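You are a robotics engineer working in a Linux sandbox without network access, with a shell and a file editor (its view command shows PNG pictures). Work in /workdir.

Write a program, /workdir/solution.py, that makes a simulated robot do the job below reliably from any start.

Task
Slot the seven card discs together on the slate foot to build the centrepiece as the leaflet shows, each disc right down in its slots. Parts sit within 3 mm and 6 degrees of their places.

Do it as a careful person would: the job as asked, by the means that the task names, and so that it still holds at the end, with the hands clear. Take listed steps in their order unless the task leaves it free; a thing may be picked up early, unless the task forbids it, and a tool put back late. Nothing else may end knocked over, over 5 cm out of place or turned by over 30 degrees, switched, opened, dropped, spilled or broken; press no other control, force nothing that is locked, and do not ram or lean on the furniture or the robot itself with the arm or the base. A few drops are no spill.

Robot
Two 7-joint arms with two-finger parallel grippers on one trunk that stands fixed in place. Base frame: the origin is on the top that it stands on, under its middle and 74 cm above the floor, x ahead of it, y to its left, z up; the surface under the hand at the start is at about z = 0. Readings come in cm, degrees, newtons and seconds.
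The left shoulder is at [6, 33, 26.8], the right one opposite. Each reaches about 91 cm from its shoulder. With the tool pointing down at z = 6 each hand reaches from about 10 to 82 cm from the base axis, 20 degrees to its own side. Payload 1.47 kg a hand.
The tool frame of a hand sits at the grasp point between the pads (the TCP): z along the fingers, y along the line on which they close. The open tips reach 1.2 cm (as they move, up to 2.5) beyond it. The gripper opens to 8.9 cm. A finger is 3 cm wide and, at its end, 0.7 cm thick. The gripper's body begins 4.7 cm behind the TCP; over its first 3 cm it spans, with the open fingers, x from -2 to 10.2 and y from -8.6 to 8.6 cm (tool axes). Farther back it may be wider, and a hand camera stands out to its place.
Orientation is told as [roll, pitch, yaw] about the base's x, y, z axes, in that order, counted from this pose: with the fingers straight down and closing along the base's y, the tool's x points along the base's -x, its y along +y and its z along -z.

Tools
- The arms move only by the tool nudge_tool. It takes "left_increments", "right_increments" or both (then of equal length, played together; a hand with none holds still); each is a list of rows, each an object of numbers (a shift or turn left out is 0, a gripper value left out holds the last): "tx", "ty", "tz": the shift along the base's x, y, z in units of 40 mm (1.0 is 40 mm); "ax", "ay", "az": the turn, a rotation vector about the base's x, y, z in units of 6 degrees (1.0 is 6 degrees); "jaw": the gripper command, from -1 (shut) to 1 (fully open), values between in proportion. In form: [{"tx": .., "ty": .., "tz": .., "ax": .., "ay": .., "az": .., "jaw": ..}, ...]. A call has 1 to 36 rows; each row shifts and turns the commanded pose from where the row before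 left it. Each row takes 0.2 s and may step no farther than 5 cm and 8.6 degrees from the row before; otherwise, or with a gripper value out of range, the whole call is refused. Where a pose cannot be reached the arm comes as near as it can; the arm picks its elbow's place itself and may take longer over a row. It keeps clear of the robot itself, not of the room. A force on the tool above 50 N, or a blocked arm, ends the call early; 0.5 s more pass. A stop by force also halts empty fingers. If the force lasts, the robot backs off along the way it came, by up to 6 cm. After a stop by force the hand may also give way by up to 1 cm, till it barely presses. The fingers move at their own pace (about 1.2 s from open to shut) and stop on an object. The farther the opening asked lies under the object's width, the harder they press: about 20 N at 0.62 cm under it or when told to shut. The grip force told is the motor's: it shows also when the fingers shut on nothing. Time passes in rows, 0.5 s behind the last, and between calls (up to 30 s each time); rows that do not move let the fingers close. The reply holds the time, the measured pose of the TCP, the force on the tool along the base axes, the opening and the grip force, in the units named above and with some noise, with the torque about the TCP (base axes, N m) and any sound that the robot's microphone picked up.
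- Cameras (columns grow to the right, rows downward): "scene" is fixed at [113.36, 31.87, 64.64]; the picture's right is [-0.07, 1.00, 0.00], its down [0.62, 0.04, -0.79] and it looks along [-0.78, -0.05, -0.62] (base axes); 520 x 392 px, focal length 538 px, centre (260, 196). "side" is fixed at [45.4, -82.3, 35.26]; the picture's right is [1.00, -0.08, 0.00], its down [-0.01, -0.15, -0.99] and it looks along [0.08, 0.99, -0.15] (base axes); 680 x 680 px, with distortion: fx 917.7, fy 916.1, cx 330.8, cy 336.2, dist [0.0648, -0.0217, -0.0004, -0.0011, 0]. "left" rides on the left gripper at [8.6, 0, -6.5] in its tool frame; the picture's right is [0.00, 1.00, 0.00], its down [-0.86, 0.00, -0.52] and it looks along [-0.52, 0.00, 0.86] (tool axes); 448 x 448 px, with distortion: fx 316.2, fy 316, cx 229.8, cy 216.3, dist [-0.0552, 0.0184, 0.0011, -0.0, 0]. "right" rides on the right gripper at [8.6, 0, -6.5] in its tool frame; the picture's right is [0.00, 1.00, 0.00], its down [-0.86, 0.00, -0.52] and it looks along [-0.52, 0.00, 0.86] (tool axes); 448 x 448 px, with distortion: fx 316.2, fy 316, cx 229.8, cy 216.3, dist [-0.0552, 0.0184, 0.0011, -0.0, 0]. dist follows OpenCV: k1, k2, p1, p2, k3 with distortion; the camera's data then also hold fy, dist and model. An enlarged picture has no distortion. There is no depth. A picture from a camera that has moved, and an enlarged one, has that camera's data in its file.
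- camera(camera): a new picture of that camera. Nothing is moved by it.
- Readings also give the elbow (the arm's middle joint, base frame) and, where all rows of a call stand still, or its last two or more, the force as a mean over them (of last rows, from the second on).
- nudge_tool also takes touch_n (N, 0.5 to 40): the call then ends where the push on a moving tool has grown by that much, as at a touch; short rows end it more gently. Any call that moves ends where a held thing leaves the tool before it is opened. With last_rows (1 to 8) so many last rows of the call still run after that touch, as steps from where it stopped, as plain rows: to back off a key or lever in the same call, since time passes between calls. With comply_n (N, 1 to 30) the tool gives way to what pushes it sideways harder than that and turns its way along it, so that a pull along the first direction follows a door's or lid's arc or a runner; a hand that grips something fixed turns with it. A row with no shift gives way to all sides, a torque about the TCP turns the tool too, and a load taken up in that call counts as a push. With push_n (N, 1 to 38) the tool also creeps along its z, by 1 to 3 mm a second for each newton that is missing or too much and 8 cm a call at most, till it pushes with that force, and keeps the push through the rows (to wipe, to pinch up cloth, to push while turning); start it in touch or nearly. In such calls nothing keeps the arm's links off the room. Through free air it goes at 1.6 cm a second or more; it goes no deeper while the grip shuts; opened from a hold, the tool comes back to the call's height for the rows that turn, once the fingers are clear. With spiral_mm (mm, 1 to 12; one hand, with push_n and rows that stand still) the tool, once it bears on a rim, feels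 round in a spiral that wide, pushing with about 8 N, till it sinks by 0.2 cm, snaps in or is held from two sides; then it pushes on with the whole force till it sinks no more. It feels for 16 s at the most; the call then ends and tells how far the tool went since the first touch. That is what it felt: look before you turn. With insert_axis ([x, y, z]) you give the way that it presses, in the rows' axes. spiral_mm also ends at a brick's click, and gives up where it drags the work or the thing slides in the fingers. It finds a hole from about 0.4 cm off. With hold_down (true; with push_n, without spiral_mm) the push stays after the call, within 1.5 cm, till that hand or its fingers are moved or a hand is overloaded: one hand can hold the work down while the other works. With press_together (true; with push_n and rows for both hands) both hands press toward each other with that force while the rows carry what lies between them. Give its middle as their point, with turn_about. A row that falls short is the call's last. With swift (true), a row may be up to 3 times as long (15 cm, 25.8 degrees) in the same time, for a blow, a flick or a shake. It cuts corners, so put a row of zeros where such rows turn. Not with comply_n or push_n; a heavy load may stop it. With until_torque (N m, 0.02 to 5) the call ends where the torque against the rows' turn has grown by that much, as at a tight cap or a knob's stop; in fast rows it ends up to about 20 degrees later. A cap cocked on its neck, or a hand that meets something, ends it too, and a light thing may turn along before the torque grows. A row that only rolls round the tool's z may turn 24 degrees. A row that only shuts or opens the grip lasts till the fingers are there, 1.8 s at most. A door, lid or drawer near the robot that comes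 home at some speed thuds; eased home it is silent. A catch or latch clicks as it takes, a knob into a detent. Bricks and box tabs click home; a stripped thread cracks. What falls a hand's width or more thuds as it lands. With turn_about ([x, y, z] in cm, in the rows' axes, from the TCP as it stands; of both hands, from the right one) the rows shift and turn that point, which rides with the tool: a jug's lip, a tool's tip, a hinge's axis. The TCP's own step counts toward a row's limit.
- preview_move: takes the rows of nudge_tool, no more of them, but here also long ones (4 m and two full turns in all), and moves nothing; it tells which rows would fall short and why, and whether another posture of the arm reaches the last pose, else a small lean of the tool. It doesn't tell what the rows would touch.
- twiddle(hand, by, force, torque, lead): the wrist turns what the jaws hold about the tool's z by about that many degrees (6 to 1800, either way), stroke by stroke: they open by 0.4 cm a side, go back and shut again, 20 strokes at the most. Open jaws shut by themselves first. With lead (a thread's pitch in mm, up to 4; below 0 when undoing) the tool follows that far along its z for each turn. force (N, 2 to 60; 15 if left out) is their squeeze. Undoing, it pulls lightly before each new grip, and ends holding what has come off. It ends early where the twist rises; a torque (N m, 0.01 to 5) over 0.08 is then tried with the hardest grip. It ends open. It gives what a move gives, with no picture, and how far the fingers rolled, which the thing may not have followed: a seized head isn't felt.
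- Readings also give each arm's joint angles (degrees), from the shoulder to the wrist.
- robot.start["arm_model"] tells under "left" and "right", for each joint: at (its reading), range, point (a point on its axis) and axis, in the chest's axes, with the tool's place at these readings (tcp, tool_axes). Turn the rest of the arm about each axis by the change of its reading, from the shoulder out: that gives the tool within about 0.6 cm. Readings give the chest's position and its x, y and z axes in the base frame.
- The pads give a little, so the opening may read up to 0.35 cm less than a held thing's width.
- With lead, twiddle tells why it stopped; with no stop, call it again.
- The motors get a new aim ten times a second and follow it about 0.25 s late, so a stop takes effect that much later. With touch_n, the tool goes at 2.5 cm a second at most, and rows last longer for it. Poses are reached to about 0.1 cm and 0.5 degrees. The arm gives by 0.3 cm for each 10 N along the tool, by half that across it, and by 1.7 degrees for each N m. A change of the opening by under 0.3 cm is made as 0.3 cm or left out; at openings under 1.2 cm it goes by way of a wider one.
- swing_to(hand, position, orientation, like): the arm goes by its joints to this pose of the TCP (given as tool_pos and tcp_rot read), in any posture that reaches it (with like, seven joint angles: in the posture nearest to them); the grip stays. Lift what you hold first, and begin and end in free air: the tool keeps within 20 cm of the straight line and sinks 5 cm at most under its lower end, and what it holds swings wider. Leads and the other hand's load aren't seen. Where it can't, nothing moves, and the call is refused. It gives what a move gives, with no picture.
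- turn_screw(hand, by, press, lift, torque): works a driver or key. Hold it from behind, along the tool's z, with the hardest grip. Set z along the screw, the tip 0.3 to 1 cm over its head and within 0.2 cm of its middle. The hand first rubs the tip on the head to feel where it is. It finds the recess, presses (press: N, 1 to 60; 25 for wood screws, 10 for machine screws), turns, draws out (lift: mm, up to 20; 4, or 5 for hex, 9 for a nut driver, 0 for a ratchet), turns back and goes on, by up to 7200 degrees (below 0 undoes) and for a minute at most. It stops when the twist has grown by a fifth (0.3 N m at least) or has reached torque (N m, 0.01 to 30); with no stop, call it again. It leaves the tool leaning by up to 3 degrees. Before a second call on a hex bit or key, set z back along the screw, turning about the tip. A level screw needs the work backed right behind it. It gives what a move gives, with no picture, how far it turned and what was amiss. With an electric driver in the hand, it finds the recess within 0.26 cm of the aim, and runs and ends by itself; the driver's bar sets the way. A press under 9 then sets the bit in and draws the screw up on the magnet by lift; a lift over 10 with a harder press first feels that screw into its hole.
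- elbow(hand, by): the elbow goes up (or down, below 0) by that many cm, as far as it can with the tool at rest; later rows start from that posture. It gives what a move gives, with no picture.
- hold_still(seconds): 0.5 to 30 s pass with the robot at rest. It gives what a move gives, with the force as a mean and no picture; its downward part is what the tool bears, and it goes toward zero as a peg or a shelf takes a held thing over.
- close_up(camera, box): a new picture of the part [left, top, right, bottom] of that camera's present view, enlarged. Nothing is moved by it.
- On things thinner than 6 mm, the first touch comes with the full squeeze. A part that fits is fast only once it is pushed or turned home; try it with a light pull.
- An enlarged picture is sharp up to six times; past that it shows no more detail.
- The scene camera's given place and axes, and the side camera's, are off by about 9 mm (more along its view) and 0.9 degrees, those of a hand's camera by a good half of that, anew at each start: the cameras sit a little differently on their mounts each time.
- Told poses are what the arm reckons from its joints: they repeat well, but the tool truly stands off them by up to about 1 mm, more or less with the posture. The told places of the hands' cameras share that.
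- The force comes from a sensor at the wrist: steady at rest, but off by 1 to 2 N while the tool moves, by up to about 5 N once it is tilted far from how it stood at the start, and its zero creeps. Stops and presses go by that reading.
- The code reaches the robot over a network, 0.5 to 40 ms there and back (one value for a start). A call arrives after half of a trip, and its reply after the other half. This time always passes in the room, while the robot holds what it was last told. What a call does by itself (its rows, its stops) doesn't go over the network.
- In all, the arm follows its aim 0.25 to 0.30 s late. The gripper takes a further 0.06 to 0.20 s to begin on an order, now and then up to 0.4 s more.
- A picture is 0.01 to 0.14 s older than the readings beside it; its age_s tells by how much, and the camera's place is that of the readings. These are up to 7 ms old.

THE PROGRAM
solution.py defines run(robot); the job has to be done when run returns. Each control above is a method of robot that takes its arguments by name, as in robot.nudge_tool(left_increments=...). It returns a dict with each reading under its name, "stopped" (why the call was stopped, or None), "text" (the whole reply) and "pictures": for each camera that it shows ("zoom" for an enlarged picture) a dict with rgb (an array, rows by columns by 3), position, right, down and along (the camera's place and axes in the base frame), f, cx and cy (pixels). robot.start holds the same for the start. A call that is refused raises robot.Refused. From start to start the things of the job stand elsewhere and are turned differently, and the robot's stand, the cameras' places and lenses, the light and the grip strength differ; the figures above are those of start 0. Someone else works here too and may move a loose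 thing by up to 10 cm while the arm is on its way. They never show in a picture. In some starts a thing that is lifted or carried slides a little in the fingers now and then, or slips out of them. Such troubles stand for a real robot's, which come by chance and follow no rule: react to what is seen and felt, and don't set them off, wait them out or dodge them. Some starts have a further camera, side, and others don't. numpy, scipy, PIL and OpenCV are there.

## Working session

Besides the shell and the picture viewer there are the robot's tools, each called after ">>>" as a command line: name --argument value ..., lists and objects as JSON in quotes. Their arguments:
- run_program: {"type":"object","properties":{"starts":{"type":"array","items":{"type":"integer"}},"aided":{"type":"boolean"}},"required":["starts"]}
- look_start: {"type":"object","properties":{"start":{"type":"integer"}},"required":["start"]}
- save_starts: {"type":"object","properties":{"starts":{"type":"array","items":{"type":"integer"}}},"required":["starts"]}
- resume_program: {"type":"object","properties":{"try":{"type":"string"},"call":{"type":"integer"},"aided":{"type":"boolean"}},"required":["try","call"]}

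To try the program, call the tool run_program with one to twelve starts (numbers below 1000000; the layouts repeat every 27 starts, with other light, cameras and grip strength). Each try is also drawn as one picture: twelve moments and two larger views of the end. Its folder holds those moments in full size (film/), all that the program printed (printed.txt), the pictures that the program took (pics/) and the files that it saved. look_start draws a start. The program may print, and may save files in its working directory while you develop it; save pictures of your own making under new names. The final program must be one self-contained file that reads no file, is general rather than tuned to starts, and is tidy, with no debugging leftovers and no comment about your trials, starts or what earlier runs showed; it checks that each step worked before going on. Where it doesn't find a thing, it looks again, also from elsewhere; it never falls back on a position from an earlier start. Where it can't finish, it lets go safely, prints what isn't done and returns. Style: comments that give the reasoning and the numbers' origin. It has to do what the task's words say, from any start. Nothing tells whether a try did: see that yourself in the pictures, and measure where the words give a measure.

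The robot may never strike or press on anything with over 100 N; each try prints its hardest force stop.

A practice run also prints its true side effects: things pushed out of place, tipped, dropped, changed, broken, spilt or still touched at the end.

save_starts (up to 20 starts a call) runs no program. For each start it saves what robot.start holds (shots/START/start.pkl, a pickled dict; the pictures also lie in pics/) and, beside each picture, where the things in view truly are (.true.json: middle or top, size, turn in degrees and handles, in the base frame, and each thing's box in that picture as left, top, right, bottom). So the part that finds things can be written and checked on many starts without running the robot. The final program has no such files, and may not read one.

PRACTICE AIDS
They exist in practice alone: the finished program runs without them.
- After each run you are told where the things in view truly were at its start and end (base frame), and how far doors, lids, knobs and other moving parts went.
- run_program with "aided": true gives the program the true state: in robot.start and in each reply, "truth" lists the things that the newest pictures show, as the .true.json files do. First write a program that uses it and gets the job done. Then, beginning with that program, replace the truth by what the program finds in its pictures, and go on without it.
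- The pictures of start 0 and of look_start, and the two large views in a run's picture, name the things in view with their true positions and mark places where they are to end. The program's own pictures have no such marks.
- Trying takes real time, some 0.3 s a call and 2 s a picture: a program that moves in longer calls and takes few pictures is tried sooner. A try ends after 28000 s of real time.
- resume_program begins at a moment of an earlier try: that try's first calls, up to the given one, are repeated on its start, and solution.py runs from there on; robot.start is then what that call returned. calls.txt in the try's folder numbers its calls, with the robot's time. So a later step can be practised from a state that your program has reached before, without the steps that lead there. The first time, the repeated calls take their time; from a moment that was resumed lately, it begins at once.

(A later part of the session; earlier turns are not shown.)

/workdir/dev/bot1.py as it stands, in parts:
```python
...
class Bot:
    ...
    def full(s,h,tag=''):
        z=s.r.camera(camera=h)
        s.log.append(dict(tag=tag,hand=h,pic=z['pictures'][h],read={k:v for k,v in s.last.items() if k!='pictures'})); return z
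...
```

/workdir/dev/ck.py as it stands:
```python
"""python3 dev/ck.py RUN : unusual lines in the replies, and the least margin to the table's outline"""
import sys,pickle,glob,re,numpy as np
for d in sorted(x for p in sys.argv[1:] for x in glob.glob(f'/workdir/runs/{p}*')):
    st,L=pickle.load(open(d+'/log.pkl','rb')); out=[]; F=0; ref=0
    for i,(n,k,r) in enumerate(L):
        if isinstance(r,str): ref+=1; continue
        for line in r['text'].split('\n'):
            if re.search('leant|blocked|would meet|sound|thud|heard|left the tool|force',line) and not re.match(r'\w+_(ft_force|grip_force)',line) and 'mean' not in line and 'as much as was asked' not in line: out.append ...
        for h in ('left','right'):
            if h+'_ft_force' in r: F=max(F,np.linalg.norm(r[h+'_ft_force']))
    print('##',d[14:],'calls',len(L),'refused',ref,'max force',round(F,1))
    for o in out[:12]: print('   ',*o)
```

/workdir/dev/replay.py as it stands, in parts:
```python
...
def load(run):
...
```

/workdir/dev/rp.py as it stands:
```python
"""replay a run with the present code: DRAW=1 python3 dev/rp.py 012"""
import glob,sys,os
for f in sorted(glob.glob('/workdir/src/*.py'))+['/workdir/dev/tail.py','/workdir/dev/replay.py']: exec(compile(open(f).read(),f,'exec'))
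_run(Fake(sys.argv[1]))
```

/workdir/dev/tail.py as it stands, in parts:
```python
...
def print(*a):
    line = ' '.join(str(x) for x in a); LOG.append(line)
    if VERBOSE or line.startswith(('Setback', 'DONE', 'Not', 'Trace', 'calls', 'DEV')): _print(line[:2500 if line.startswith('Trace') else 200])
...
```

```bash
cd /workdir; grep -n -B6 -A3 "Setback" runs/038_start12/full.txt | cut -c1-200; echo ======; grep -n -B12 -A3 "Setback" runs/038_start25/full.txt | cut -c1-200
```

```text
57-[21] locate foot [ 26.88 -33.21   1.21] [-7.5  0.   0. ] support [0.9] 730 
58-calibration right [ 0.09  0.11  0.   -0.05 -0.24  0.07  0.51  0.04  1.39 -0.25  0.18 -0.52] 0.056
59-[22] locate rack for 3 [ 43.55 -45.81   0.01] [140.4   0.    0. ] support [0.67] 698 
60-[23] measure [ 47.02 -41.58   4.17] [140.3   2.   -0. ] support [0.93] 297 (array([ 0.02,  0.03, -0.04, -0.01,  1.98, -0.09]), 0.86)
61-   card [ 0.59  0.09 -0.17] [0, 32, 131, 45] [257, 257, 147, 186]
62-[24] measure [ 47.04 -41.55   4.16] [139.5   1.9  -0.7] support [0.84, 0.51] 539 (array([ 0.01, -0.03, -0.01, -0.67, -0.1 , -0.85]), 0.81)
63:Setback: the pink disc has moved
64-DEV at call 108 151.6
65-===== pink 152.9
66-choose 31.7 rack for 3 right  tilt 0 route 9.5
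--
118-===== green 290.1
119-choose 19.7 rack for 3 right  tilt 0 route 5.7
120-[53] locate rack for 3 [ 43.54 -45.81   0.03] [139.6   0.    0. ] support [0.74] 403 
121-[54] measure [ 43.49 -45.81   4.18] [140.2   1.9   0.1] support [0.9] 264 (array([ 0.04,  0.03, -0.04,  0.09,  1.93,  0.64]), 0.87)
122-   card [0.03 0.34 0.23] [155, 55, 1, 58] [90, 90, 214, 172]
123-[55] measure [ 43.5  -45.78   4.14] [139.4   1.9  -1.1] support [0.86, 0.54] 476 (array([ 0.01, -0.02, -0.04, -1.16, -0.05, -0.84]), 0.88)
124:Setback: the green disc has moved
125-DEV at call 216 308.9
126-===== green 310.2
127-choose 41.7 rack for 3 right  tilt 0 route 5.7
--
156-===== gold 395.2
157-choose 11.0 rack for 4 right  tilt 0 route 4.1
158-[72] locate rack for 4 [ 11.41 -14.53  -0.05] [151.4   0.    0. ] support [0.78] 343 
159-[73] measure [15.35 -7.3   4.13] [151.1   2.1  -0. ] support [0.93] 229 (array([ 0.01,  0.02, -0.02, -0.01,  2.06, -0.26]), 0.84)
160-   card [0.37 0.66 0.08] [150, 100, 76, 3] [109, 109, 157, 195]
161-[74] measure [15.35 -7.24  4.14] [150.3   2.9  -0.9] support [0.81, 0.47] 423 (array([ 0.03, -0.05,  0.01, -0.84,  0.86, -0.89]), 0.81)
162:Setback: the gold disc has moved
163-DEV at call 288 411.4
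164-===== gold 412.7
165-choose 32.9 rack for 4 left  tilt 15 route 14.0
======
47-   pushed 0 -0.05
48-[18] locate foot [ 19.77 -11.43   0.01] [109.2   0.    0. ] support [0.82] 202 
49-CHECK pink [-0.03  0.05  0.07] [ 0.3   0.07 -0.02] 0.94 0.87
50-===== pink 103.1
51-choose 44.1 rack for 4 left  tilt 30 route 27.5
52-[19] locate rack for 4 [20.05 12.93  0.01] [84.9  0.   0. ] support [0.62] 836 
53-[20] measure [17.37 13.17  4.27] [84.9  1.9 -0.1] support [0.91] 302 (array([ 0.  , -0.05,  0.06, -0.09,  1.92, -0.03]), 0.84)
54-   card [ 0.64  0.12 -0.34] [2, 47, 152, 47] [246, 246, 120, 174]
55-   swing off 79 [ 61.  -1.  11. 112. -11.  94. -22.] [-16.  -0.  16.  -0.   0.   0.  -0.]
56-[21] measure [17.36 13.17  4.29] [85.   2.   0.3] support [0.91, 0.98] 548 (array([-0.  ,  0.01,  0.01,  0.4 ,  0.04,  0.1 ]), 0.9)
57-   STOPPED 91 swing_to stopped (left hand): the held thing left the tool; the commanded pose is now the measured one
58-   swing off 91 [ 58.   3.  -0. 124.  33.  64.  60.] [ -2.   5.  10. -13. -29.  26. -49.]
59:Setback: a pink disc has slipped out of the fingers
60-DEV at call 91 135.1
61-seek (0, 0) 0.51 [16.96 -1.    0.16] [-0.13  0.04  0.99]
62-[22] trace
--
79-[27] measure [16.8  -0.97  0.21] [-12.2 -62.   89.7] support [0.86, 0.9] 656 (array([-0.03, -0.03,  0.04, -0.15,  0.01,  0.29]), 0.87)
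80-===== pink 179.1
81-choose 123.0 loose pink disc left rim tilt 8 route 96.1
82-[28] locate foot [ 19.33 -11.38  -0.03] [109.7   0.    0. ] support [0.92] 707 
83-[29] locate foot [ 19.4  -11.69  -0.05] [109.6   0.    0. ] support [0.97] 634 
84-[30] locate foot [ 19.58 -11.87  -0.13] [109.8   0.    0. ] support [0.91] 653 
85-   swing off 134 [-28. -92.  33. 134.  45. 129. -78.] [ 13.   8.   2.   2.  -3. -10.  10.]
86-[31] locate foot [ 20.01 -11.83   0.  ] [109.6   0.    0. ] support [0.95] 714 
87-[32] locate foot [ 20.13 -11.64   0.  ] [109.5   0.    0. ] support [0.97] 732 
88-calibration right [-0.02 -0.    0.    0.16  0.07  0.33 -0.05 -0.35 -0.22 -0.11 -0.39 -0.06] 0.017
89-[33] measure [17.32 -3.83  1.45] [  7.8 -83.2  69.6] support [0.85] 338 (array([ 0.11,  0.06, -0.21, -4.18,  0.19, -0.84]), 0.81)
90-[34] measure [17.31 -3.75  1.4 ] [  7.8 -83.2  69.5] support [0.51, 0.93] 662 (array([-0.09, -0.02, -0.01, -0.03, -0.05,  0.08]), 0.6)
91:Setback: the pink disc has moved
92-DEV at call 152 222.9
93-===== pink 224.1
94-choose 108.8 loose pink disc right rim tilt 10 route 77.5
--
125-   across 0.8
126-   lowered True [ 0.09  0.   -0.09] [-0.5, 0.0, 0.8]
127-   pushed 0 -0.09
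128-   swing off 239 [ 66.  -1.  11. 117.   0.  64. -84.] [ 16.   0. -16.  -0.  -0.   0.   0.]
129-[54] locate foot [ 19.76 -11.39   0.07] [109.2   0.    0. ] support [0.86] 828 
130-CHECK grey [ 0.01 -0.02  0.07] [0.03 0.25 0.11] 0.92 0.87
131-===== grey 352.0
132-choose 70.5 rack for 3 left  tilt 30 route 23.0
133-[55] locate rack for 3 [ 23.14 -27.12  -0.01] [115.4   0.    0. ] support [0.66] 649 
134-[56] measure [ 18.18 -29.48   4.18] [115.5   2.   -0.2] support [0.96] 269 (array([-0.  , -0.  , -0.02, -0.22,  1.98,  0.07]), 0.88)
135-   card [ 0.26  0.2  -0.07] [51, 8, 21, 33] [251, 251, 121, 174]
136-[57] measure [ 18.22 -29.48   4.21] [115.7   2.2  -0.5] support [0.96, 0.71] 516 (array([-0.02, -0.03,  0.03, -0.31,  0.22,  0.24]), 0.9)
137:Setback: the left arm falls short
138-DEV at call 259 382.3
139-===== grey 383.5
140-choose 91.6 rack for 3 left  tilt 30 route 28.1
141-[58] locate rack for 3 [ 23.1  -27.08  -0.  ] [115.3   0.    0. ] support [0.72] 605 
142-[59] measure [ 18.14 -29.44   4.21] [115.5   2.   -0.2] support [0.94] 229 (array([ 0.01,  0.02, -0.  ,  0.34, -0.2 , -0.2 ]), 0.77)
143-   card [0.24 0.2  0.  ] [57, 9, 17, 35] [199, 199, 113, 159]
144-[60] measure [ 17.96 -29.42   4.01] [114.9   1.6   0.1] support [0.86, 0.83] 407 (array([ 0.1 ,  0.16, -0.19,  0.34, -0.41, -0.59]), 0.75)
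145:Setback: the left arm falls short
146-DEV at call 280 412.6
147-===== grey 413.7
148-choose 98.8 rack for 3 right  tilt 30 route 56.1
--
208-[92] locate foot [ 20.   -11.07   0.41] [108.4   0.    0. ] support [0.72] 1124 
209-[93] in plane [ 0.11 -0.13  5.46] [-180.  -179.8    0. ] support [0.78] 158 [0.47 0.48 0.73 0.78]
210-[94] in plane slots [ 0.11 -0.13  5.46] [ 180. -168.    0.] support [0.82] 191 [0.12 0.17 0.21 0.36 0.22 0.58 0.5  0.6  0.82 0.76 0.36]
211-   across 1.14
212-   lowered True [ 0.02 -0.07  0.77] [-0.1, 0.0, -0.7]
213-   pushed 0 0.77
214-   lowered False [-0.1   0.01 -0.44] [-0.8, 1.0, 0.0]
215-   pushed 0.15 -0.43
216-[95] locate foot [ 19.89 -11.68   0.15] [109.1   0.    0. ] support [0.73] 989 
217-CHECK green [ 0.09 -0.02 -0.02] [-0.45 -2.02  0.14] 0.1 0.26
218-[96] locate foot [ 19.83 -11.6    0.12] [109.4   0.    0. ] support [0.74] 734 
219-CHECK green [-0.1   0.01  0.19] [ 1.2  -0.11 -0.39] 0.21 0.22
220:Setback: a green disc is not right down in its slots
221-DEV at call 430 626.1
222-seek (0, 0) 0.52 [20.45 -8.52  7.6 ] [ 0.27 -0.01 -0.96]
223-[97] trace
```

View /workdir/view/a.jpg

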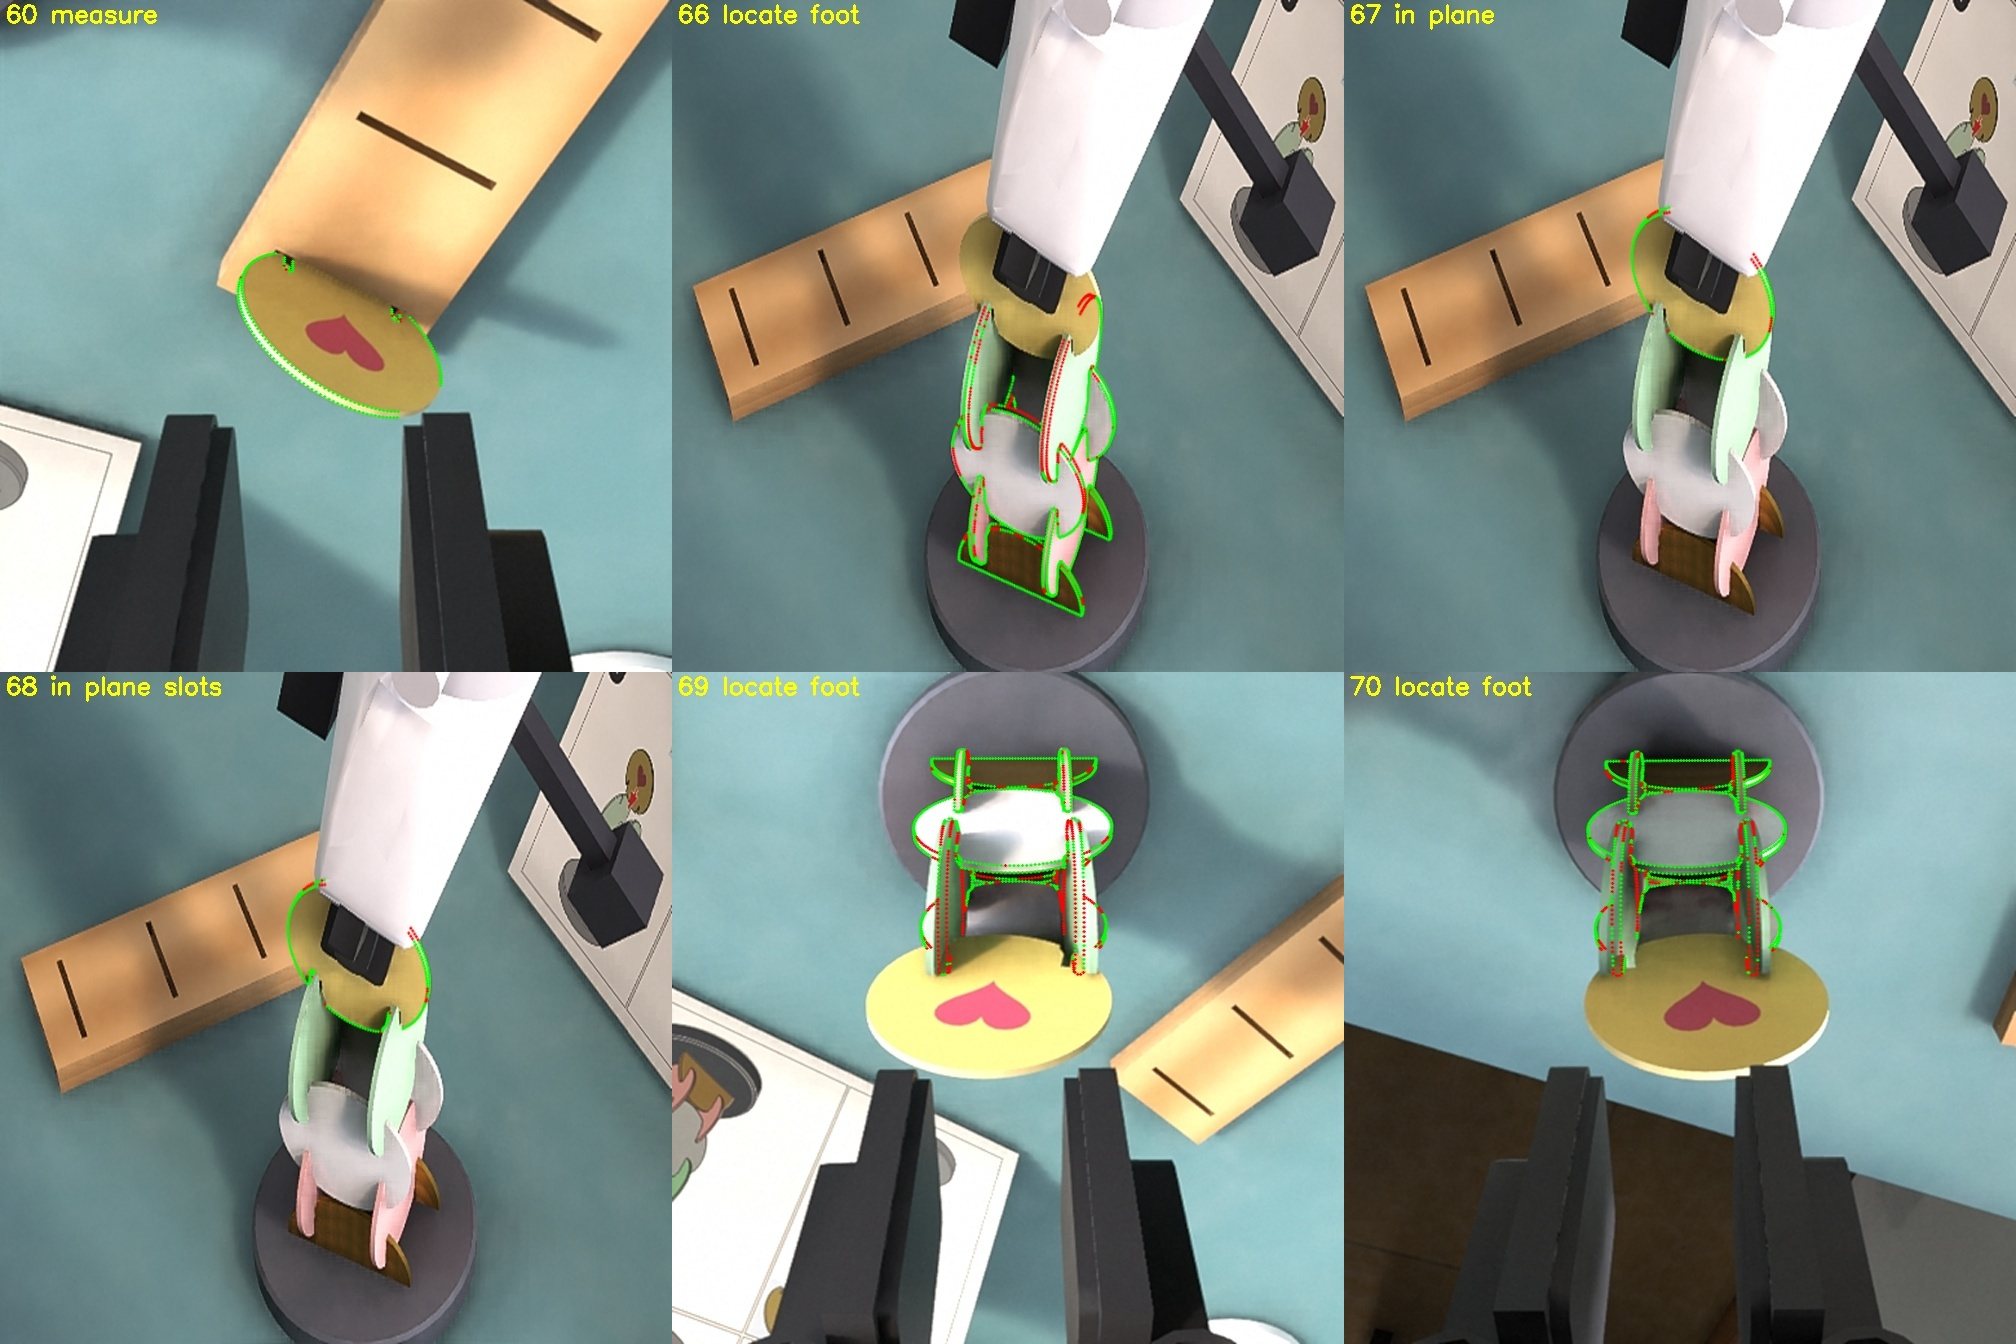

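```bash
cd /workdir; sed -n 195,262p runs/038_start25/full.txt | cut -c1-200; python3 dev/ck.py 038
```

```text
===== green 562.2
choose 27.6 rack for 3 left  tilt 0 route 4.5
[85] locate rack for 3 [ 23.15 -27.08   0.06] [114.8   0.    0. ] support [0.76] 386 
[86] measure [ 23.1  -27.07   4.2 ] [115.4   2.   -0.1] support [0.97] 253 (array([ 0.03,  0.05, -0.06, -0.12,  2.04,  0.66]), 0.9)
   card [ 0.06  0.39 -0.29] [152, 60, 4, 51] [120, 120, 237, 191]
[87] measure [ 23.09 -27.08   4.2 ] [115.5   2.1   0.3] support [0.96, 0.98] 476 (array([-0.  ,  0.02,  0.  ,  0.39,  0.05,  0.11]), 0.93)
[88] in fingers [ 0.01 -0.04  2.67] [-180.  -179.8    0. ] support [0.59] 116 
[89] locate foot [ 19.85 -11.4    0.04] [109.2   0.    0. ] support [0.88] 1261 
   mouths [ 2.01  0.01 -1.05 -2.01  0.01 -1.07] held [ 0.01 -0.04  2.67] 179.8
[90] in fingers [ 0.01 -0.13  2.67] [-180.  -179.8    0. ] support [0.79] 120 
[91] locate foot [ 19.75 -11.36   0.07] [109.   0.   0.] support [0.79] 1053 
   mouths [ 2.    0.01 -1.07 -2.02 -0.   -1.09] held [ 0.01 -0.13  2.67] 179.8
   lowered True [0.02 0.01 3.87] [-0.4, 0.3, 0.8]
[92] locate foot [ 20.   -11.07   0.41] [108.4   0.    0. ] support [0.72] 1124 
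[93] in plane [ 0.11 -0.13  5.46] [-180.  -179.8    0. ] support [0.78] 158 [0.47 0.48 0.73 0.78]
[94] in plane slots [ 0.11 -0.13  5.46] [ 180. -168.    0.] support [0.82] 191 [0.12 0.17 0.21 0.36 0.22 0.58 0.5  0.6  0.82 0.76 0.36]
   across 1.14
   lowered True [ 0.02 -0.07  0.77] [-0.1, 0.0, -0.7]
   pushed 0 0.77
   lowered False [-0.1   0.01 -0.44] [-0.8, 1.0, 0.0]
   pushed 0.15 -0.43
[95] locate foot [ 19.89 -11.68   0.15] [109.1   0.    0. ] support [0.73] 989 
CHECK green [ 0.09 -0.02 -0.02] [-0.45 -2.02  0.14] 0.1 0.26
[96] locate foot [ 19.83 -11.6    0.12] [109.4   0.    0. ] support [0.74] 734 
CHECK green [-0.1   0.01  0.19] [ 1.2  -0.11 -0.39] 0.21 0.22
Setback: a green disc is not right down in its slots
DEV at call 430 626.1
seek (0, 0) 0.52 [20.45 -8.52  7.6 ] [ 0.27 -0.01 -0.96]
[97] trace
   closer 1.06 [17.52 -5.78  2.36] [ 0.22 -0.37 -0.9 ]
[98] trace
   closer 1.93 [17.6  -5.53  1.95] [ 0.13 -0.44 -0.89]
[99] trace
   spins [(1, 399), (1, 375), (-1, 342), (136, 198)]
[100] stray [17.38 -5.45  1.75] [-150.3   12.7  -60.1] support [0.8, 0.86] 611 (array([ 0.25, -0.43, -0.87]), 0.74)
===== green 643.8
choose 128.9 loose green disc right rim tilt 30 route 55.1
[101] measure [17.36 -5.47  1.8 ] [-150.2   12.8  -61.7] support [0.76] 321 (array([ 0.02, -0.03,  0.04, -1.57,  0.05, -0.33]), 0.66)
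[102] measure [17.31 -5.48  1.75] [-149.2   13.4  -61. ] support [0.84, 0.88] 636 (array([ 0.06,  0.04, -0.02,  0.56, -0.29,  0.61]), 0.79)
[103] in fingers [0.08 0.05 1.32] [-122.6   30.6   89.3] support [0.93] 298 
   meeting 39.2 6 5.1 513 23
[104] in fingers [ 0.13 -0.04  1.16] [-130.6   38.5   89.2] support [0.93] 296 
[105] in fingers [-0.04 -0.06  2.67] [-180.   178.6    0. ] support [0.76] 119 
[106] locate foot [ 19.9  -11.6    0.06] [109.2   0.    0. ] support [0.7] 1234 
   mouths [ 2.02  0.   -1.05 -2.04  0.   -1.08] held [-0.04 -0.06  2.67] -178.6
[107] in fingers [-0.04 -0.05  2.67] [-180.   178.6    0. ] support [0.97] 114 
[108] locate foot [ 19.82 -11.6    0.05] [109.1   0.    0. ] support [0.67] 814 
   mouths [ 2.02  0.   -1.03 -2.06 -0.   -1.07] held [-0.04 -0.05  2.67] -178.6
   lowered True [-0.02 -0.04 -0.13] [-0.6, 0.8, 0.1]
[109] locate foot [ 19.88 -11.65   0.13] [109.4   0.    0. ] support [0.74] 940 
CHECK green [ 0.02  0.   -0.08] [-0.19  0.14 -0.13] 0.91 0.88
===== gold 729.4
choose 8.8 rack for 4 left  tilt 0 route 3.8
[110] locate rack for 4 [20.18 12.87  0.08] [84.7  0.   0. ] support [0.77] 294 
[111] measure [28.36 12.12  4.22] [84.7  2.  -0.2] support [0.93] 209 (array([ 0.  ,  0.04, -0.05, -0.15,  1.96, -0.01]), 0.82)
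   card [ 0.39  0.66 -0.02] [147, 103, 83, 2] [109, 109, 133, 181]
[112] measure [28.33 12.12  4.21] [84.8  1.9  0.2] support [0.92, 1.0] 403 (array([-0.  ,  0.03, -0.02,  0.4 , -0.01,  0.05]), 0.89)
[113] in fingers [-0.02 -0.05  2.68] [  -0. -180.    0.] support [0.93] 114 
[114] locate foot [ 19.85 -11.63   0.07] [109.2   0.    0. ] support [0.75] 947 
   mouths [-1.97 -0.01 -0.81  2.    0.   -0.83] held [-0.02 -0.05  2.68] -180.0
[115] in fingers [-0.02 -0.08  2.68] [  -0. -180.    0.] support [0.97] 118 
[116] locate foot [ 19.84 -11.62   0.06] [109.3   0.    0. ] support [0.84] 632 
   mouths [-1.98 -0.   -0.81  1.99 -0.01 -0.83] held [-0.02 -0.08  2.68] -180.0
   lowered True [ 0.02 -0.03 -0.07] [-0.5, 0.1, 0.1]
[117] locate foot [ 19.96 -11.56   0.02] [109.5   0.    0. ] support [0.75] 1195 
CHECK gold [0.01 0.06 0.03] [-0.3   0.19  0.05] 1.0 0.77
DONE 775.8
calls 529 cpu 87
## 038_start1 calls 336 refused 5 max force 4.8
    254 left hand out of reach, approached as far as the arm can: row 4 (row 4: the arm would meet the other arm; short by 1.5 cm and 0.0 
## 038_start12 calls 323 refused 3 max force 3.3
## 038_start18 calls 290 refused 0 max force 1.4
## 038_start23 calls 309 refused 1 max force 2.1
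## 038_start25 calls 529 refused 0 max force 5.2
    91 heard: thud
    91 stopped (left hand): the held thing left the tool; the commanded pose is now the measured one
    255 left hand out of reach, approached as far as the arm can: row 2 (row 2: the arm would meet the robot's body; short by 1.0 cm and 0
    256 left hand out of reach, approached as far as the arm can: row 1 (row 1: the arm would meet the robot's body; short by 0.8 cm and 0
    257 left hand out of reach, approached as far as the arm can: row 1 (row 1: the arm would meet the robot's body; short by 0.9 cm and 0
    258 left hand out of reach, approached as far as the arm can: row 1 (row 1: the arm would meet the robot's body; short by 0.9 cm and 0
    259 left hand out of reach, approached as far as the arm can: row 1 (row 1: the arm would meet the robot's body; short by 0.9 cm and 0
    260 left hand out of reach, approached as far as the arm can: row 3 (row 3: the arm would meet the other arm; short by 1.8 cm and 0.0 
    276 left hand out of reach, approached as far as the arm can: row 2 (row 2: the arm would meet the robot's body; short by 0.4 cm and 0
    277 left hand out of reach, approached as far as the arm can: row 1 (row 1: the arm would meet the robot's body; short by 0.3 cm and 0
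    278 left hand out of reach, approached as far as the arm can: row 1 (row 1: the arm would meet the robot's body; short by 0.3 cm and 0
    279 left hand out of reach, approached as far as the arm can: row 1 (row 1: the arm would meet the robot's body; short by 0.3 cm and 0
## 038_start7 calls 324 refused 11 max force 2.8
```

```bash
cd /workdir; cat > dev/t_ins.py <<'E'
import glob,re,sys
n=0;odd=[]
for d in sorted(glob.glob('/workdir/runs/0[2-9]*')):
    try: L=open(d+'/full.txt').read().split('\n')
    except: continue
    if int(d[14:17])<int(sys.argv[1]): continue
    cur=None
    for l in L:
        s=l.strip()
        if s.startswith('lowered'):
            if cur is None: cur=[]
            m=re.findall(r'-?\d+\.\d*',s); cur.append(('T' if 'True' in s else 'F')+m[2])
        elif cur is not None:
            if 'in plane slots' in s:
                m=re.findall(r'-?\d+\.\d*',s); cur.append('[x%s z%s s%s|%s]'%(m[0],m[2],m[4],max(map(float,m[7:]))))
            elif s.startswith('across'): cur.append('a'+s.split()[1])
            elif s.startswith('mouths'): cur.append('aim')
            elif s.startswith('CHECK') or s.startswith('Setback') or s.startswith('DEV drop'):
                n+=1
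                m=re.findall(r'-?\d+\.\d*',s)
                res='ok' if s.startswith('CHECK') and float(m[6])>0.65 and sum(float(x)**2 for x in m[:3])<0.0625 else 'BAD '+s[:70]
                if len(cur)>1 or res!='ok' or cur[0][0]=='F': odd.append((d[14:],' '.join(cur),res))
                cur=None
print(n,len(odd))
for o in odd: print(*o)
E
python3 dev/t_ins.py 24
```

```text
249 71
025_start23 T2.12 a0.03 ok
025_start23 T2.23 a0.16 aim T1.19 a-0.24 aim T1.06 a0.07 BAD CHECK grey [0.02 0.01 0.74] [ 0.99 -2.5   0.79] 0.36
026_start18 T0.77 BAD CHECK gold [-0.7   0.01  0.45] [ 0.02 -8.47  0.18] 0.91
026_start18 T1.37 [x0.07 z2.97 s179.8|0.74] a1.12 [x-0.06 z3.05 s-176.9|0.9] aim T0.13 ok
026_start24 T2.13 [x0.12 z4.73 s-176.6|0.74] a0.15 ok
026_start24 T1.67 [x0.07 z3.08 s-157.3|0.73] a1.33 [x0.1 z3.07 s-157.5|0.87] aim T1. [x0.09 z3.14 s-158.6|0.76] a0.94 [x0.16 z3.16 s-157.3|0.87] aim T0.82 BAD CHECK gold [-0.46 -0.01  0.54] [-0.73 -3.5   2.21] 0.4
026_start3 F-0.2 ok
026_start4 T2.17 [x0.13 z4.55 s-175.9|0.87] a0.26 ok
028_start19 T2.99 [x0.22 z5.81 s-175.2|0.78] a-0.09 ok
028_start19 T3.79 [x0.22 z5.55 s-168.5|0.88] a1.02 F-0.02 ok
028_start19 T1.39 [x0.11 z4.57 s-145.|0.78] a1.18 T0.89 T1.3 T0.91 T1.38 [x0.21 z4.61 s-145.3|0.8] aim T-0.1 ok
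028_start25 T1.95 [x0.18 z3.3 s179.9|0.78] a1.31 T1.29 T0.82 T1.44 T1.32 [x0.17 z3.31 s-179.8|0.91] aim T0.97 [x0.12 z3.35 s179.9|0.85] a0.94 T1.33 T0.04 ok
028_start25 T4.15 [x0.55 z5.6 s175.9|0.78] a1.26 T0.74 T1.27 F-0.07 ok
028_start6 T2.76 [x0.22 z4.8 s-179.|0.69] a0.69 T1.32 T0.62 T1.49 T1.21 [x-0.06 z5.42 s175.8|0.73] BAD Setback: the foot is not where it was
028_start6 T0.98 [x-0.11 z5.4 s179.7|0.83] a1.0 T-0.01 ok
028_start6 F0.03 ok
030_start1 T2.54 [x-0. z5.14 s-173.|0.65] a0.08 ok
030_start1 F-0.16 ok
030_start13 T2.29 [x0.19 z4.76 s173.8|0.83] a0.22 ok
030_start13 T0.68 [x0.14 z2.64 s-164.5|0.7] a0.78 T0.01 ok
030_start13 T0.5 [x-0.1 z3.29 s179.5|0.79] a-0.02 ok
030_start13 T0.93 [x-0.16 z2.81 s164.9|0.65] a0.89 T0.03 ok
030_start20 T2.9 [x1.02 z4.31 s-153.5|0.84] a1.01 T-0.03 ok
030_start20 T1.22 [x-0.01 z3.87 s177.8|0.5] a0.08 ok
030_start26 T1.16 [x0.01 z3.85 s-179.1|0.7] a-0.03 ok
030_start26 T1.53 [x-0.26 z3.02 s145.7|0.66] a1.12 T-0.05 ok
031_start13 T1.26 [x0. z3.24 s-179.5|0.55] a0.69 T-0.04 ok
031_start13 T1.34 [x-0.23 z2.86 s154.9|0.34] a1.31 T1.12 T1.07 T1.18 T1.32 T1.17 BAD Setback: the foot is not where it was
031_start19 T3.1 [x0.19 z5.39 s-178.5|0.56] a0.41 ok
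031_start25 T2.57 [x-0.01 z4.77 s-177.6|0.69] a0.44 ok
031_start25 T3.76 [x1.27 z4.92 s-148.9|0.58] a1.19 T0.89 T1.31 T1.33 T1.42 T1.46 BAD CHECK pink [0.15 0.01 0.33] [0.95 2.99 0.34] 0.28
031_start25 T1.03 [x-0.28 z3.89 s-177.1|0.8] a1.38 T0.06 ok
031_start25 T0.98 [x0.15 z2.47 s165.2|0.85] a1.16 F-0.04 ok
031_start25 T3.51 [x-0.4 z5.63 s-173.5|0.76] a0.59 F-0.03 ok
031_start6 T4.68 [x-0.11 z5.15 s171.1|0.64] a2.19 [x-0.51 z5.77 s175.9|0.47] [x-0.12 z5.23 s172.9|0.78] aim T2.96 [x-0.53 z5.59 s175.|0.56] a2.66 [x-0.5 z5.81 s175.3|0.47] [x-0.21 z5.28 s173.8|0.81] aim T2.92 [x-0.55 z6.05 s174.7|0.76] a2.2 [x-0.56 z6.06 s174.9|0.8] BAD Setback: a green disc was set down
032_start10 T2. [x-0.69 z3.26 s-159.9|0.21] a1.5 T1.11 T1.24 T1.1 T1.29 T1.11 BAD CHECK grey [0.07 0.01 0.48] [1.12 2.08 0.11] 0.2 0.18
032_start10 T2.37 [x-0.2 z4.25 s173.4|0.43] a0.8 T0.09 ok
032_start13 T3.05 [x-0.36 z5.1 s174.3|0.74] a0.6 T-0.05 ok
032_start19 T3.01 [x-0.29 z4.37 s-177.|0.62] a1.35 T1.26 T1.34 T1.25 T1.31 T1.25 ok
032_start19 T3.82 [x-0.5 z5.15 s167.4|0.82] a1.56 T1.12 T1.11 T0.94 T1.1 T0.96 BAD CHECK grey [-0.12  0.    0.26] [ 0.24 -0.37  0.43] 0.32 0.38
032_start19 T0.82 [x-0.04 z2.62 s179.6|0.77] a0.91 T0.9 T0.89 T0.93 T1.37 T0.04 ok
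032_start19 T1.41 [x-0.17 z3.1 s162.3|0.7] a0.96 T-0.03 ok
034_start13 T0.88 [x0.12 z2.72 s-163.8|0.78] a0.89 T0.03 ok
035_start16 T1.86 a1.86 aim T1.81 a1.81 aim T1.8 a1.8 BAD Setback: a pink disc was set down
037_start11 T0.58 [x-0.01 z3.28 s179.8|0.68] a-0.0 ok
037_start11 F-0.09 ok
037_start11 T0.83 [x-0.03 z2.9 s173.|0.79] a0.7 T0.99 T1.07 T0.9 T1.16 T0.95 BAD CHECK gold [ 0.62 -0.05  0.35] [0.47 8.03 0.03] 0.93 0.7
037_start11 T0.89 [x0.25 z2.62 s-172.8|0.63] a0.98 T0.56 T0.1 ok
037_start17 T0.88 [x-0.26 z2.73 s-166.9|0.67] a0.73 F-0.08 ok
037_start21 T0.73 [x0.03 z2.46 s166.7|0.5] a0.96 T0.14 ok
037_start22 T3.08 [x0.15 z4.68 s177.2|0.77] a1.08 T0.07 ok
037_start22 T2.26 [x-0.02 z3.35 s-156.8|0.61] a1.62 [x-0.05 z3.43 s-157.5|0.87] aim T1.08 [x0.07 z3.44 s-156.3|0.56] a1.12 T1.05 T0.36 ok
038_start1 T1.64 [x0.24 z3.63 s-174.1|0.54] a0.62 T1.06 F0.01 ok
038_start1 F-0.37 ok
038_start1 T0.62 [x0.01 z3.4 s179.8|0.76] a0.0 ok
038_start1 T0.72 [x-0.06 z3.32 s179.8|0.68] a0.12 ok
038_start12 T0.65 [x-0.09 z2.59 s177.9|0.8] a0.77 T0.01 ok
038_start12 F-0.02 ok
038_start18 T0.61 [x-0.13 z3.23 s-178.1|0.67] a0.12 ok
038_start23 T1.39 [x0.04 z2.84 s-159.3|0.88] a1.28 T0.11 ok
038_start23 T1.38 [x0.1 z3.35 s177.9|0.78] a0.75 T0.37 ok
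038_start23 T1.64 [x-0.39 z3.74 s-177.2|0.66] a0.69 T0.07 ok
038_start25 T0.57 [x0.02 z2.66 s179.8|0.74] a0.57 T-0.05 ok
038_start25 T0.85 [x0.07 z2.74 s-179.9|0.86] a0.8 T-0.09 ok
038_start25 T0.89 [x0.38 z2.35 s-177.1|0.69] a1.28 F-0.05 ok
038_start25 T0.77 [x0.32 z2.43 s178.3|0.88] a0.95 T1.02 T0.13 ok
038_start25 T3.87 [x0.11 z5.46 s-168.|0.82] a1.14 T0.77 F-0.44 BAD CHECK green [ 0.09 -0.02 -0.02] [-0.45 -2.02  0.14] 0.1 0.26
038_start7 T2.11 [x-0.43 z4.01 s-177.2|0.44] a0.85 T1.01 T0.92 T1.08 T0.02 ok
038_start7 T0.62 [x-0.09 z3.32 s179.1|0.76] a-0.0 ok
038_start7 T0.69 [x0.04 z3.39 s-179.3|0.57] a-0.02 ok
038_start7 T1.38 [x0.25 z3.95 s175.5|0.64] a0.09 ok
```

```bash
cd /workdir; cat dev/replay.py; python3 - <<'E'
import pickle
st,L=pickle.load(open('runs/037_start11/log.pkl','rb'))
for i in range(255,272):
    n,k,r=L[i]
    print(i+1,n,{a:(b if not isinstance(b,list) else len(b)) for a,b in k.items()}, r['stopped'] if not isinstance(r,str) else r, 'truth' in r and len(r['truth']))
for i in range(250,272):
    if L[i][0]=='close_up':
        print(i+1)
        for t in L[i][2]['truth']: print('  ',t)
        break
E
```

```text
"""load(run) -> start, log with pictures put back; Fake(run) replays them in order."""
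import pickle,cv2,glob,os
def load(run):
    d=glob.glob(f'/workdir/runs/{run}*')[0]
    st,L=pickle.load(open(d+'/log.pkl','rb'))
    for c,p in st['pictures'].items(): p['rgb']=cv2.imread(f'{d}/pics/000_{c}.png')[:,:,::-1]
    files=iter(sorted((f for f in glob.glob(d+'/pics/*.png') if '/000_' not in f),key=lambda f:int(os.path.basename(f).split('_')[0])))
    for name,k,r in L:
        if isinstance(r,str): continue
        for c,p in r.get('pictures',{}).items():
            p['file']=next(files); assert p['file'].endswith(c+'.png'); p['rgb']=cv2.imread(p['file'])[:,:,::-1]
    return st,L
class Fake:
    class Refused(Exception): pass
    def __init__(s,run): s.start,s.L=load(run); s.i=0
    def __getattr__(s,name):
        def call(**k):
            if s.i>=len(s.L): raise SystemExit('end of log')
            n,kk,r=s.L[s.i]; s.i+=1
            if n!=name: raise SystemExit(f'diverged at {s.i}: {name} vs {n}')
            if isinstance(r,str): raise s.Refused(r)
            return r
        return call
256 nudge_tool {'left_increments': 1, 'touch_n': 6} stopped in row 1 (left hand): the force on the tool changed by as much as was asked; the commanded pose now lies on the row's line, as far along as the tool got 11
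257 nudge_tool {'left_increments': 1} None 11
258 nudge_tool {'left_increments': 3} None 11
259 nudge_tool {'left_increments': 3} None 11
260 nudge_tool {'left_increments': 1, 'touch_n': 6} stopped in row 1 (left hand): the force on the tool changed by as much as was asked; the commanded pose now lies on the row's line, as far along as the tool got 11
261 nudge_tool {'left_increments': 1} None 11
262 nudge_tool {'left_increments': 3} None 11
263 nudge_tool {'left_increments': 3} None 11
264 nudge_tool {'left_increments': 3} None 11
265 nudge_tool {'left_increments': 1, 'touch_n': 6} stopped in row 1 (left hand): the force on the tool changed by as much as was asked; the commanded pose now lies on the row's line, as far along as the tool got 11
266 nudge_tool {'left_increments': 1} None 11
267 nudge_tool {'left_increments': 4} None 11
268 swing_to {'hand': 'left', 'position': 3, 'orientation': 3, 'like': 7} None 8
269 swing_to {'hand': 'left', 'position': 3, 'orientation': 3, 'like': 7} None 11
270 hold_still {'seconds': 0.5} None 11
271 close_up {'camera': 'left', 'box': 4} None 11
272 swing_to {'hand': 'left', 'position': 3, 'orientation': 3, 'like': 7} None 8
271
   {'name': 'slate foot', 'centre': [52.6, 28.7, 2.8], 'size': [12.0, 12.0, 5.5], 'yaw': 66.0, 'tilt': 0, 'foot_top_z': [0.0, 5.5]}
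   {'name': 'slotted disc', 'centre': [51.9, 26.9, 5.6], 'size': [7.0, 0.2, 7.0], 'yaw': -23.0, 'tilt': 0, 'foot_top_z': [2.1, 9.1]}
   {'name': 'slotted disc', 'centre': [53.4, 30.6, 5.6], 'size': [7.0, 0.2, 7.0], 'yaw': -23.0, 'tilt': 0, 'foot_top_z': [2.1, 9.1]}
   {'name': 'slotted disc', 'centre': [50.8, 29.5, 9.2], 'size': [7.0, 0.2, 7.0], 'yaw': 67.0, 'tilt': 0, 'foot_top_z': [5.7, 12.7]}
   {'name': 'slotted disc', 'centre': [54.5, 28.0, 9.2], 'size': [7.0, 0.2, 7.0], 'yaw': 67.0, 'tilt': 0, 'foot_top_z': [5.7, 12.7]}
   {'name': 'slotted disc', 'centre': [53.4, 30.7, 12.8], 'size': [7.0, 0.2, 7.0], 'yaw': -23.0, 'tilt': 5, 'foot_top_z': [9.3, 16.3]}
   {'name': 'slotted disc', 'centre': [51.8, 26.8, 12.8], 'size': [7.0, 0.2, 7.0], 'yaw': -23.0, 'tilt': 5, 'foot_top_z': [9.3, 16.3]}
   {'name': 'slotted disc', 'centre': [52.9, 29.3, 17.1], 'size': [7.0, 0.2, 7.0], 'yaw': 67.0, 'tilt': 9, 'foot_top_z': [13.1, 21.1]}
   {'name': 'disc rack', 'centre': [67.0, 45.4, 0.8], 'size': [7.0, 15.0, 1.6], 'yaw': 57.0, 'tilt': 0, 'foot_top_z': [0.0, 1.6]}
   {'name': 'disc rack', 'centre': [37.0, 19.5, 0.8], 'size': [7.0, 20.5, 1.6], 'yaw': 24.0, 'tilt': 0, 'foot_top_z': [0.0, 1.6]}
   {'name': 'leaflet', 'centre': [44.4, 57.1, 13.3], 'size': [42.0, 19.3, 26.5], 'yaw': 33.0, 'tilt': 0, 'foot_top_z': [0.0, 26.5]}
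```

```bash
cd /workdir; rm -f view/dbg_*; DRAW=1 python3 dev/rp.py 038_start12 > /tmp/o.txt 2>&1; grep -n "measure" /tmp/o.txt | cut -c1-150; python3 - <<'E'
import cv2,numpy as np
ims=[cv2.imread(f'/workdir/view/dbg_{n:03d}.jpg') for n in (24,55,74)]
cv2.imwrite('/workdir/view/a.jpg',np.vstack([np.hstack([i[:,:672] for i in ims]),np.hstack([i[:,672:] for i in ims])]))
E
```

```text
34:[10] measure [  9.96 -16.98   4.17] [151.    1.9   0. ] support [0.89] 268 (array([ 0.01,  0.01, -0.01,  0.04,  1.92, -0.01]), 0.79)
36:[11] measure [ 10.   -16.96   4.24] [151.    1.8   0.2] support [0.89, 0.94] 415 (array([-0.02, -0.04,  0.07,  0.11, -0.13,  0.09]), 0.84)
55:[23] measure [ 47.02 -41.58   4.17] [140.3   2.   -0. ] support [0.93] 297 (array([ 0.02,  0.03, -0.04, -0.01,  1.98, -0.09]), 0.86)
57:[24] measure [ 47.04 -41.55   4.16] [139.5   1.9  -0.7] support [0.84, 0.51] 539 (array([ 0.01, -0.03, -0.01, -0.67, -0.1 , -0.85]), 0.81)
62:[26] measure [ 47.04 -41.62   4.15] [140.3   2.1  -0.1] support [0.92] 231 (array([-0.01,  0.01, -0.01, -0.13,  0.09,  0.13]), 0.79)
64:[27] measure [ 47.03 -41.66   4.1 ] [140.3   2.1  -0.1] support [0.91, 0.82] 463 (array([-0.01,  0.03, -0.05,  0.05,  0.06, -0.03]), 0.7)
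84:[38] measure [ 12.69 -12.16   4.18] [151.    1.9   0.1] support [0.94] 266 (array([ 0.08,  0.02, -0.02,  0.1 ,  1.92, -0.36]), 0.8)
86:[39] measure [ 12.68 -12.17   4.17] [151.    1.9   0.1] support [0.94, 0.94] 410 (array([ 0.01,  0.01, -0.01, -0.  ,  0.  ,  0.01]), 0.83)
99:[46] measure [ 40.02 -50.08   4.24] [140.5   1.7  -0. ] support [0.93] 298 (array([-0.01,  0.03,  0.06, -0.05,  1.69,  0.03]), 0.87)
101:[47] measure [ 40.03 -50.07   4.28] [139.4   1.8  -0.8] support [0.85, 0.59] 540 (array([-0.  , -0.02,  0.03, -0.69,  0.12, -1.09]), 0.83)
114:[54] measure [ 43.49 -45.81   4.18] [140.2   1.9   0.1] support [0.9] 264 (array([ 0.04,  0.03, -0.04,  0.09,  1.93,  0.64]), 0.87)
116:[55] measure [ 43.5  -45.78   4.14] [139.4   1.9  -1.1] support [0.86, 0.54] 476 (array([ 0.01, -0.02, -0.04, -1.16, -0.05, -0.84]), 0.88)
121:[57] measure [ 43.48 -45.82   4.18] [140.2   1.9   0.1] support [0.92] 264 (array([ 0.01,  0.  , -0.  ,  0.03, -0.03,  0.02]), 0.88)
123:[58] measure [ 43.49 -45.81   4.2 ] [140.3   1.9   0. ] support [0.92, 0.91] 486 (array([-0.  , -0.02,  0.02, -0.12, -0.01,  0.02]), 0.86)
136:[65] measure [  7.31 -21.79   4.22] [150.9   1.7   0.2] support [0.92] 237 (array([ 0.14,  0.11, -0.11,  0.19,  1.68, -0.  ]), 0.74)
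138:[66] measure [  7.34 -21.77   4.26] [151.    1.7   0.3] support [0.92, 0.99] 393 (array([-0.02, -0.03,  0.05,  0.09, -0.03,  0.07]), 0.8)
151:[73] measure [15.35 -7.3   4.13] [151.1   2.1  -0. ] support [0.93] 229 (array([ 0.01,  0.02, -0.02, -0.01,  2.06, -0.26]), 0.84)
153:[74] measure [15.35 -7.24  4.14] [150.3   2.9  -0.9] support [0.81, 0.47] 423 (array([ 0.03, -0.05,  0.01, -0.84,  0.86, -0.89]), 0.81)
158:[76] measure [15.34 -7.33  4.16] [150.9   2.1   0.2] support [0.95] 195 (array([ 0.06,  0.04,  0.02,  0.19,  0.04, -0.2 ]), 0.77)
160:[77] measure [15.33 -7.34  4.18] [150.9   2.    0.1] support [0.93, 1.0] 320 (array([ 0.  ,  0.01,  0.02, -0.06, -0.06,  0.  ]), 0.76)
```

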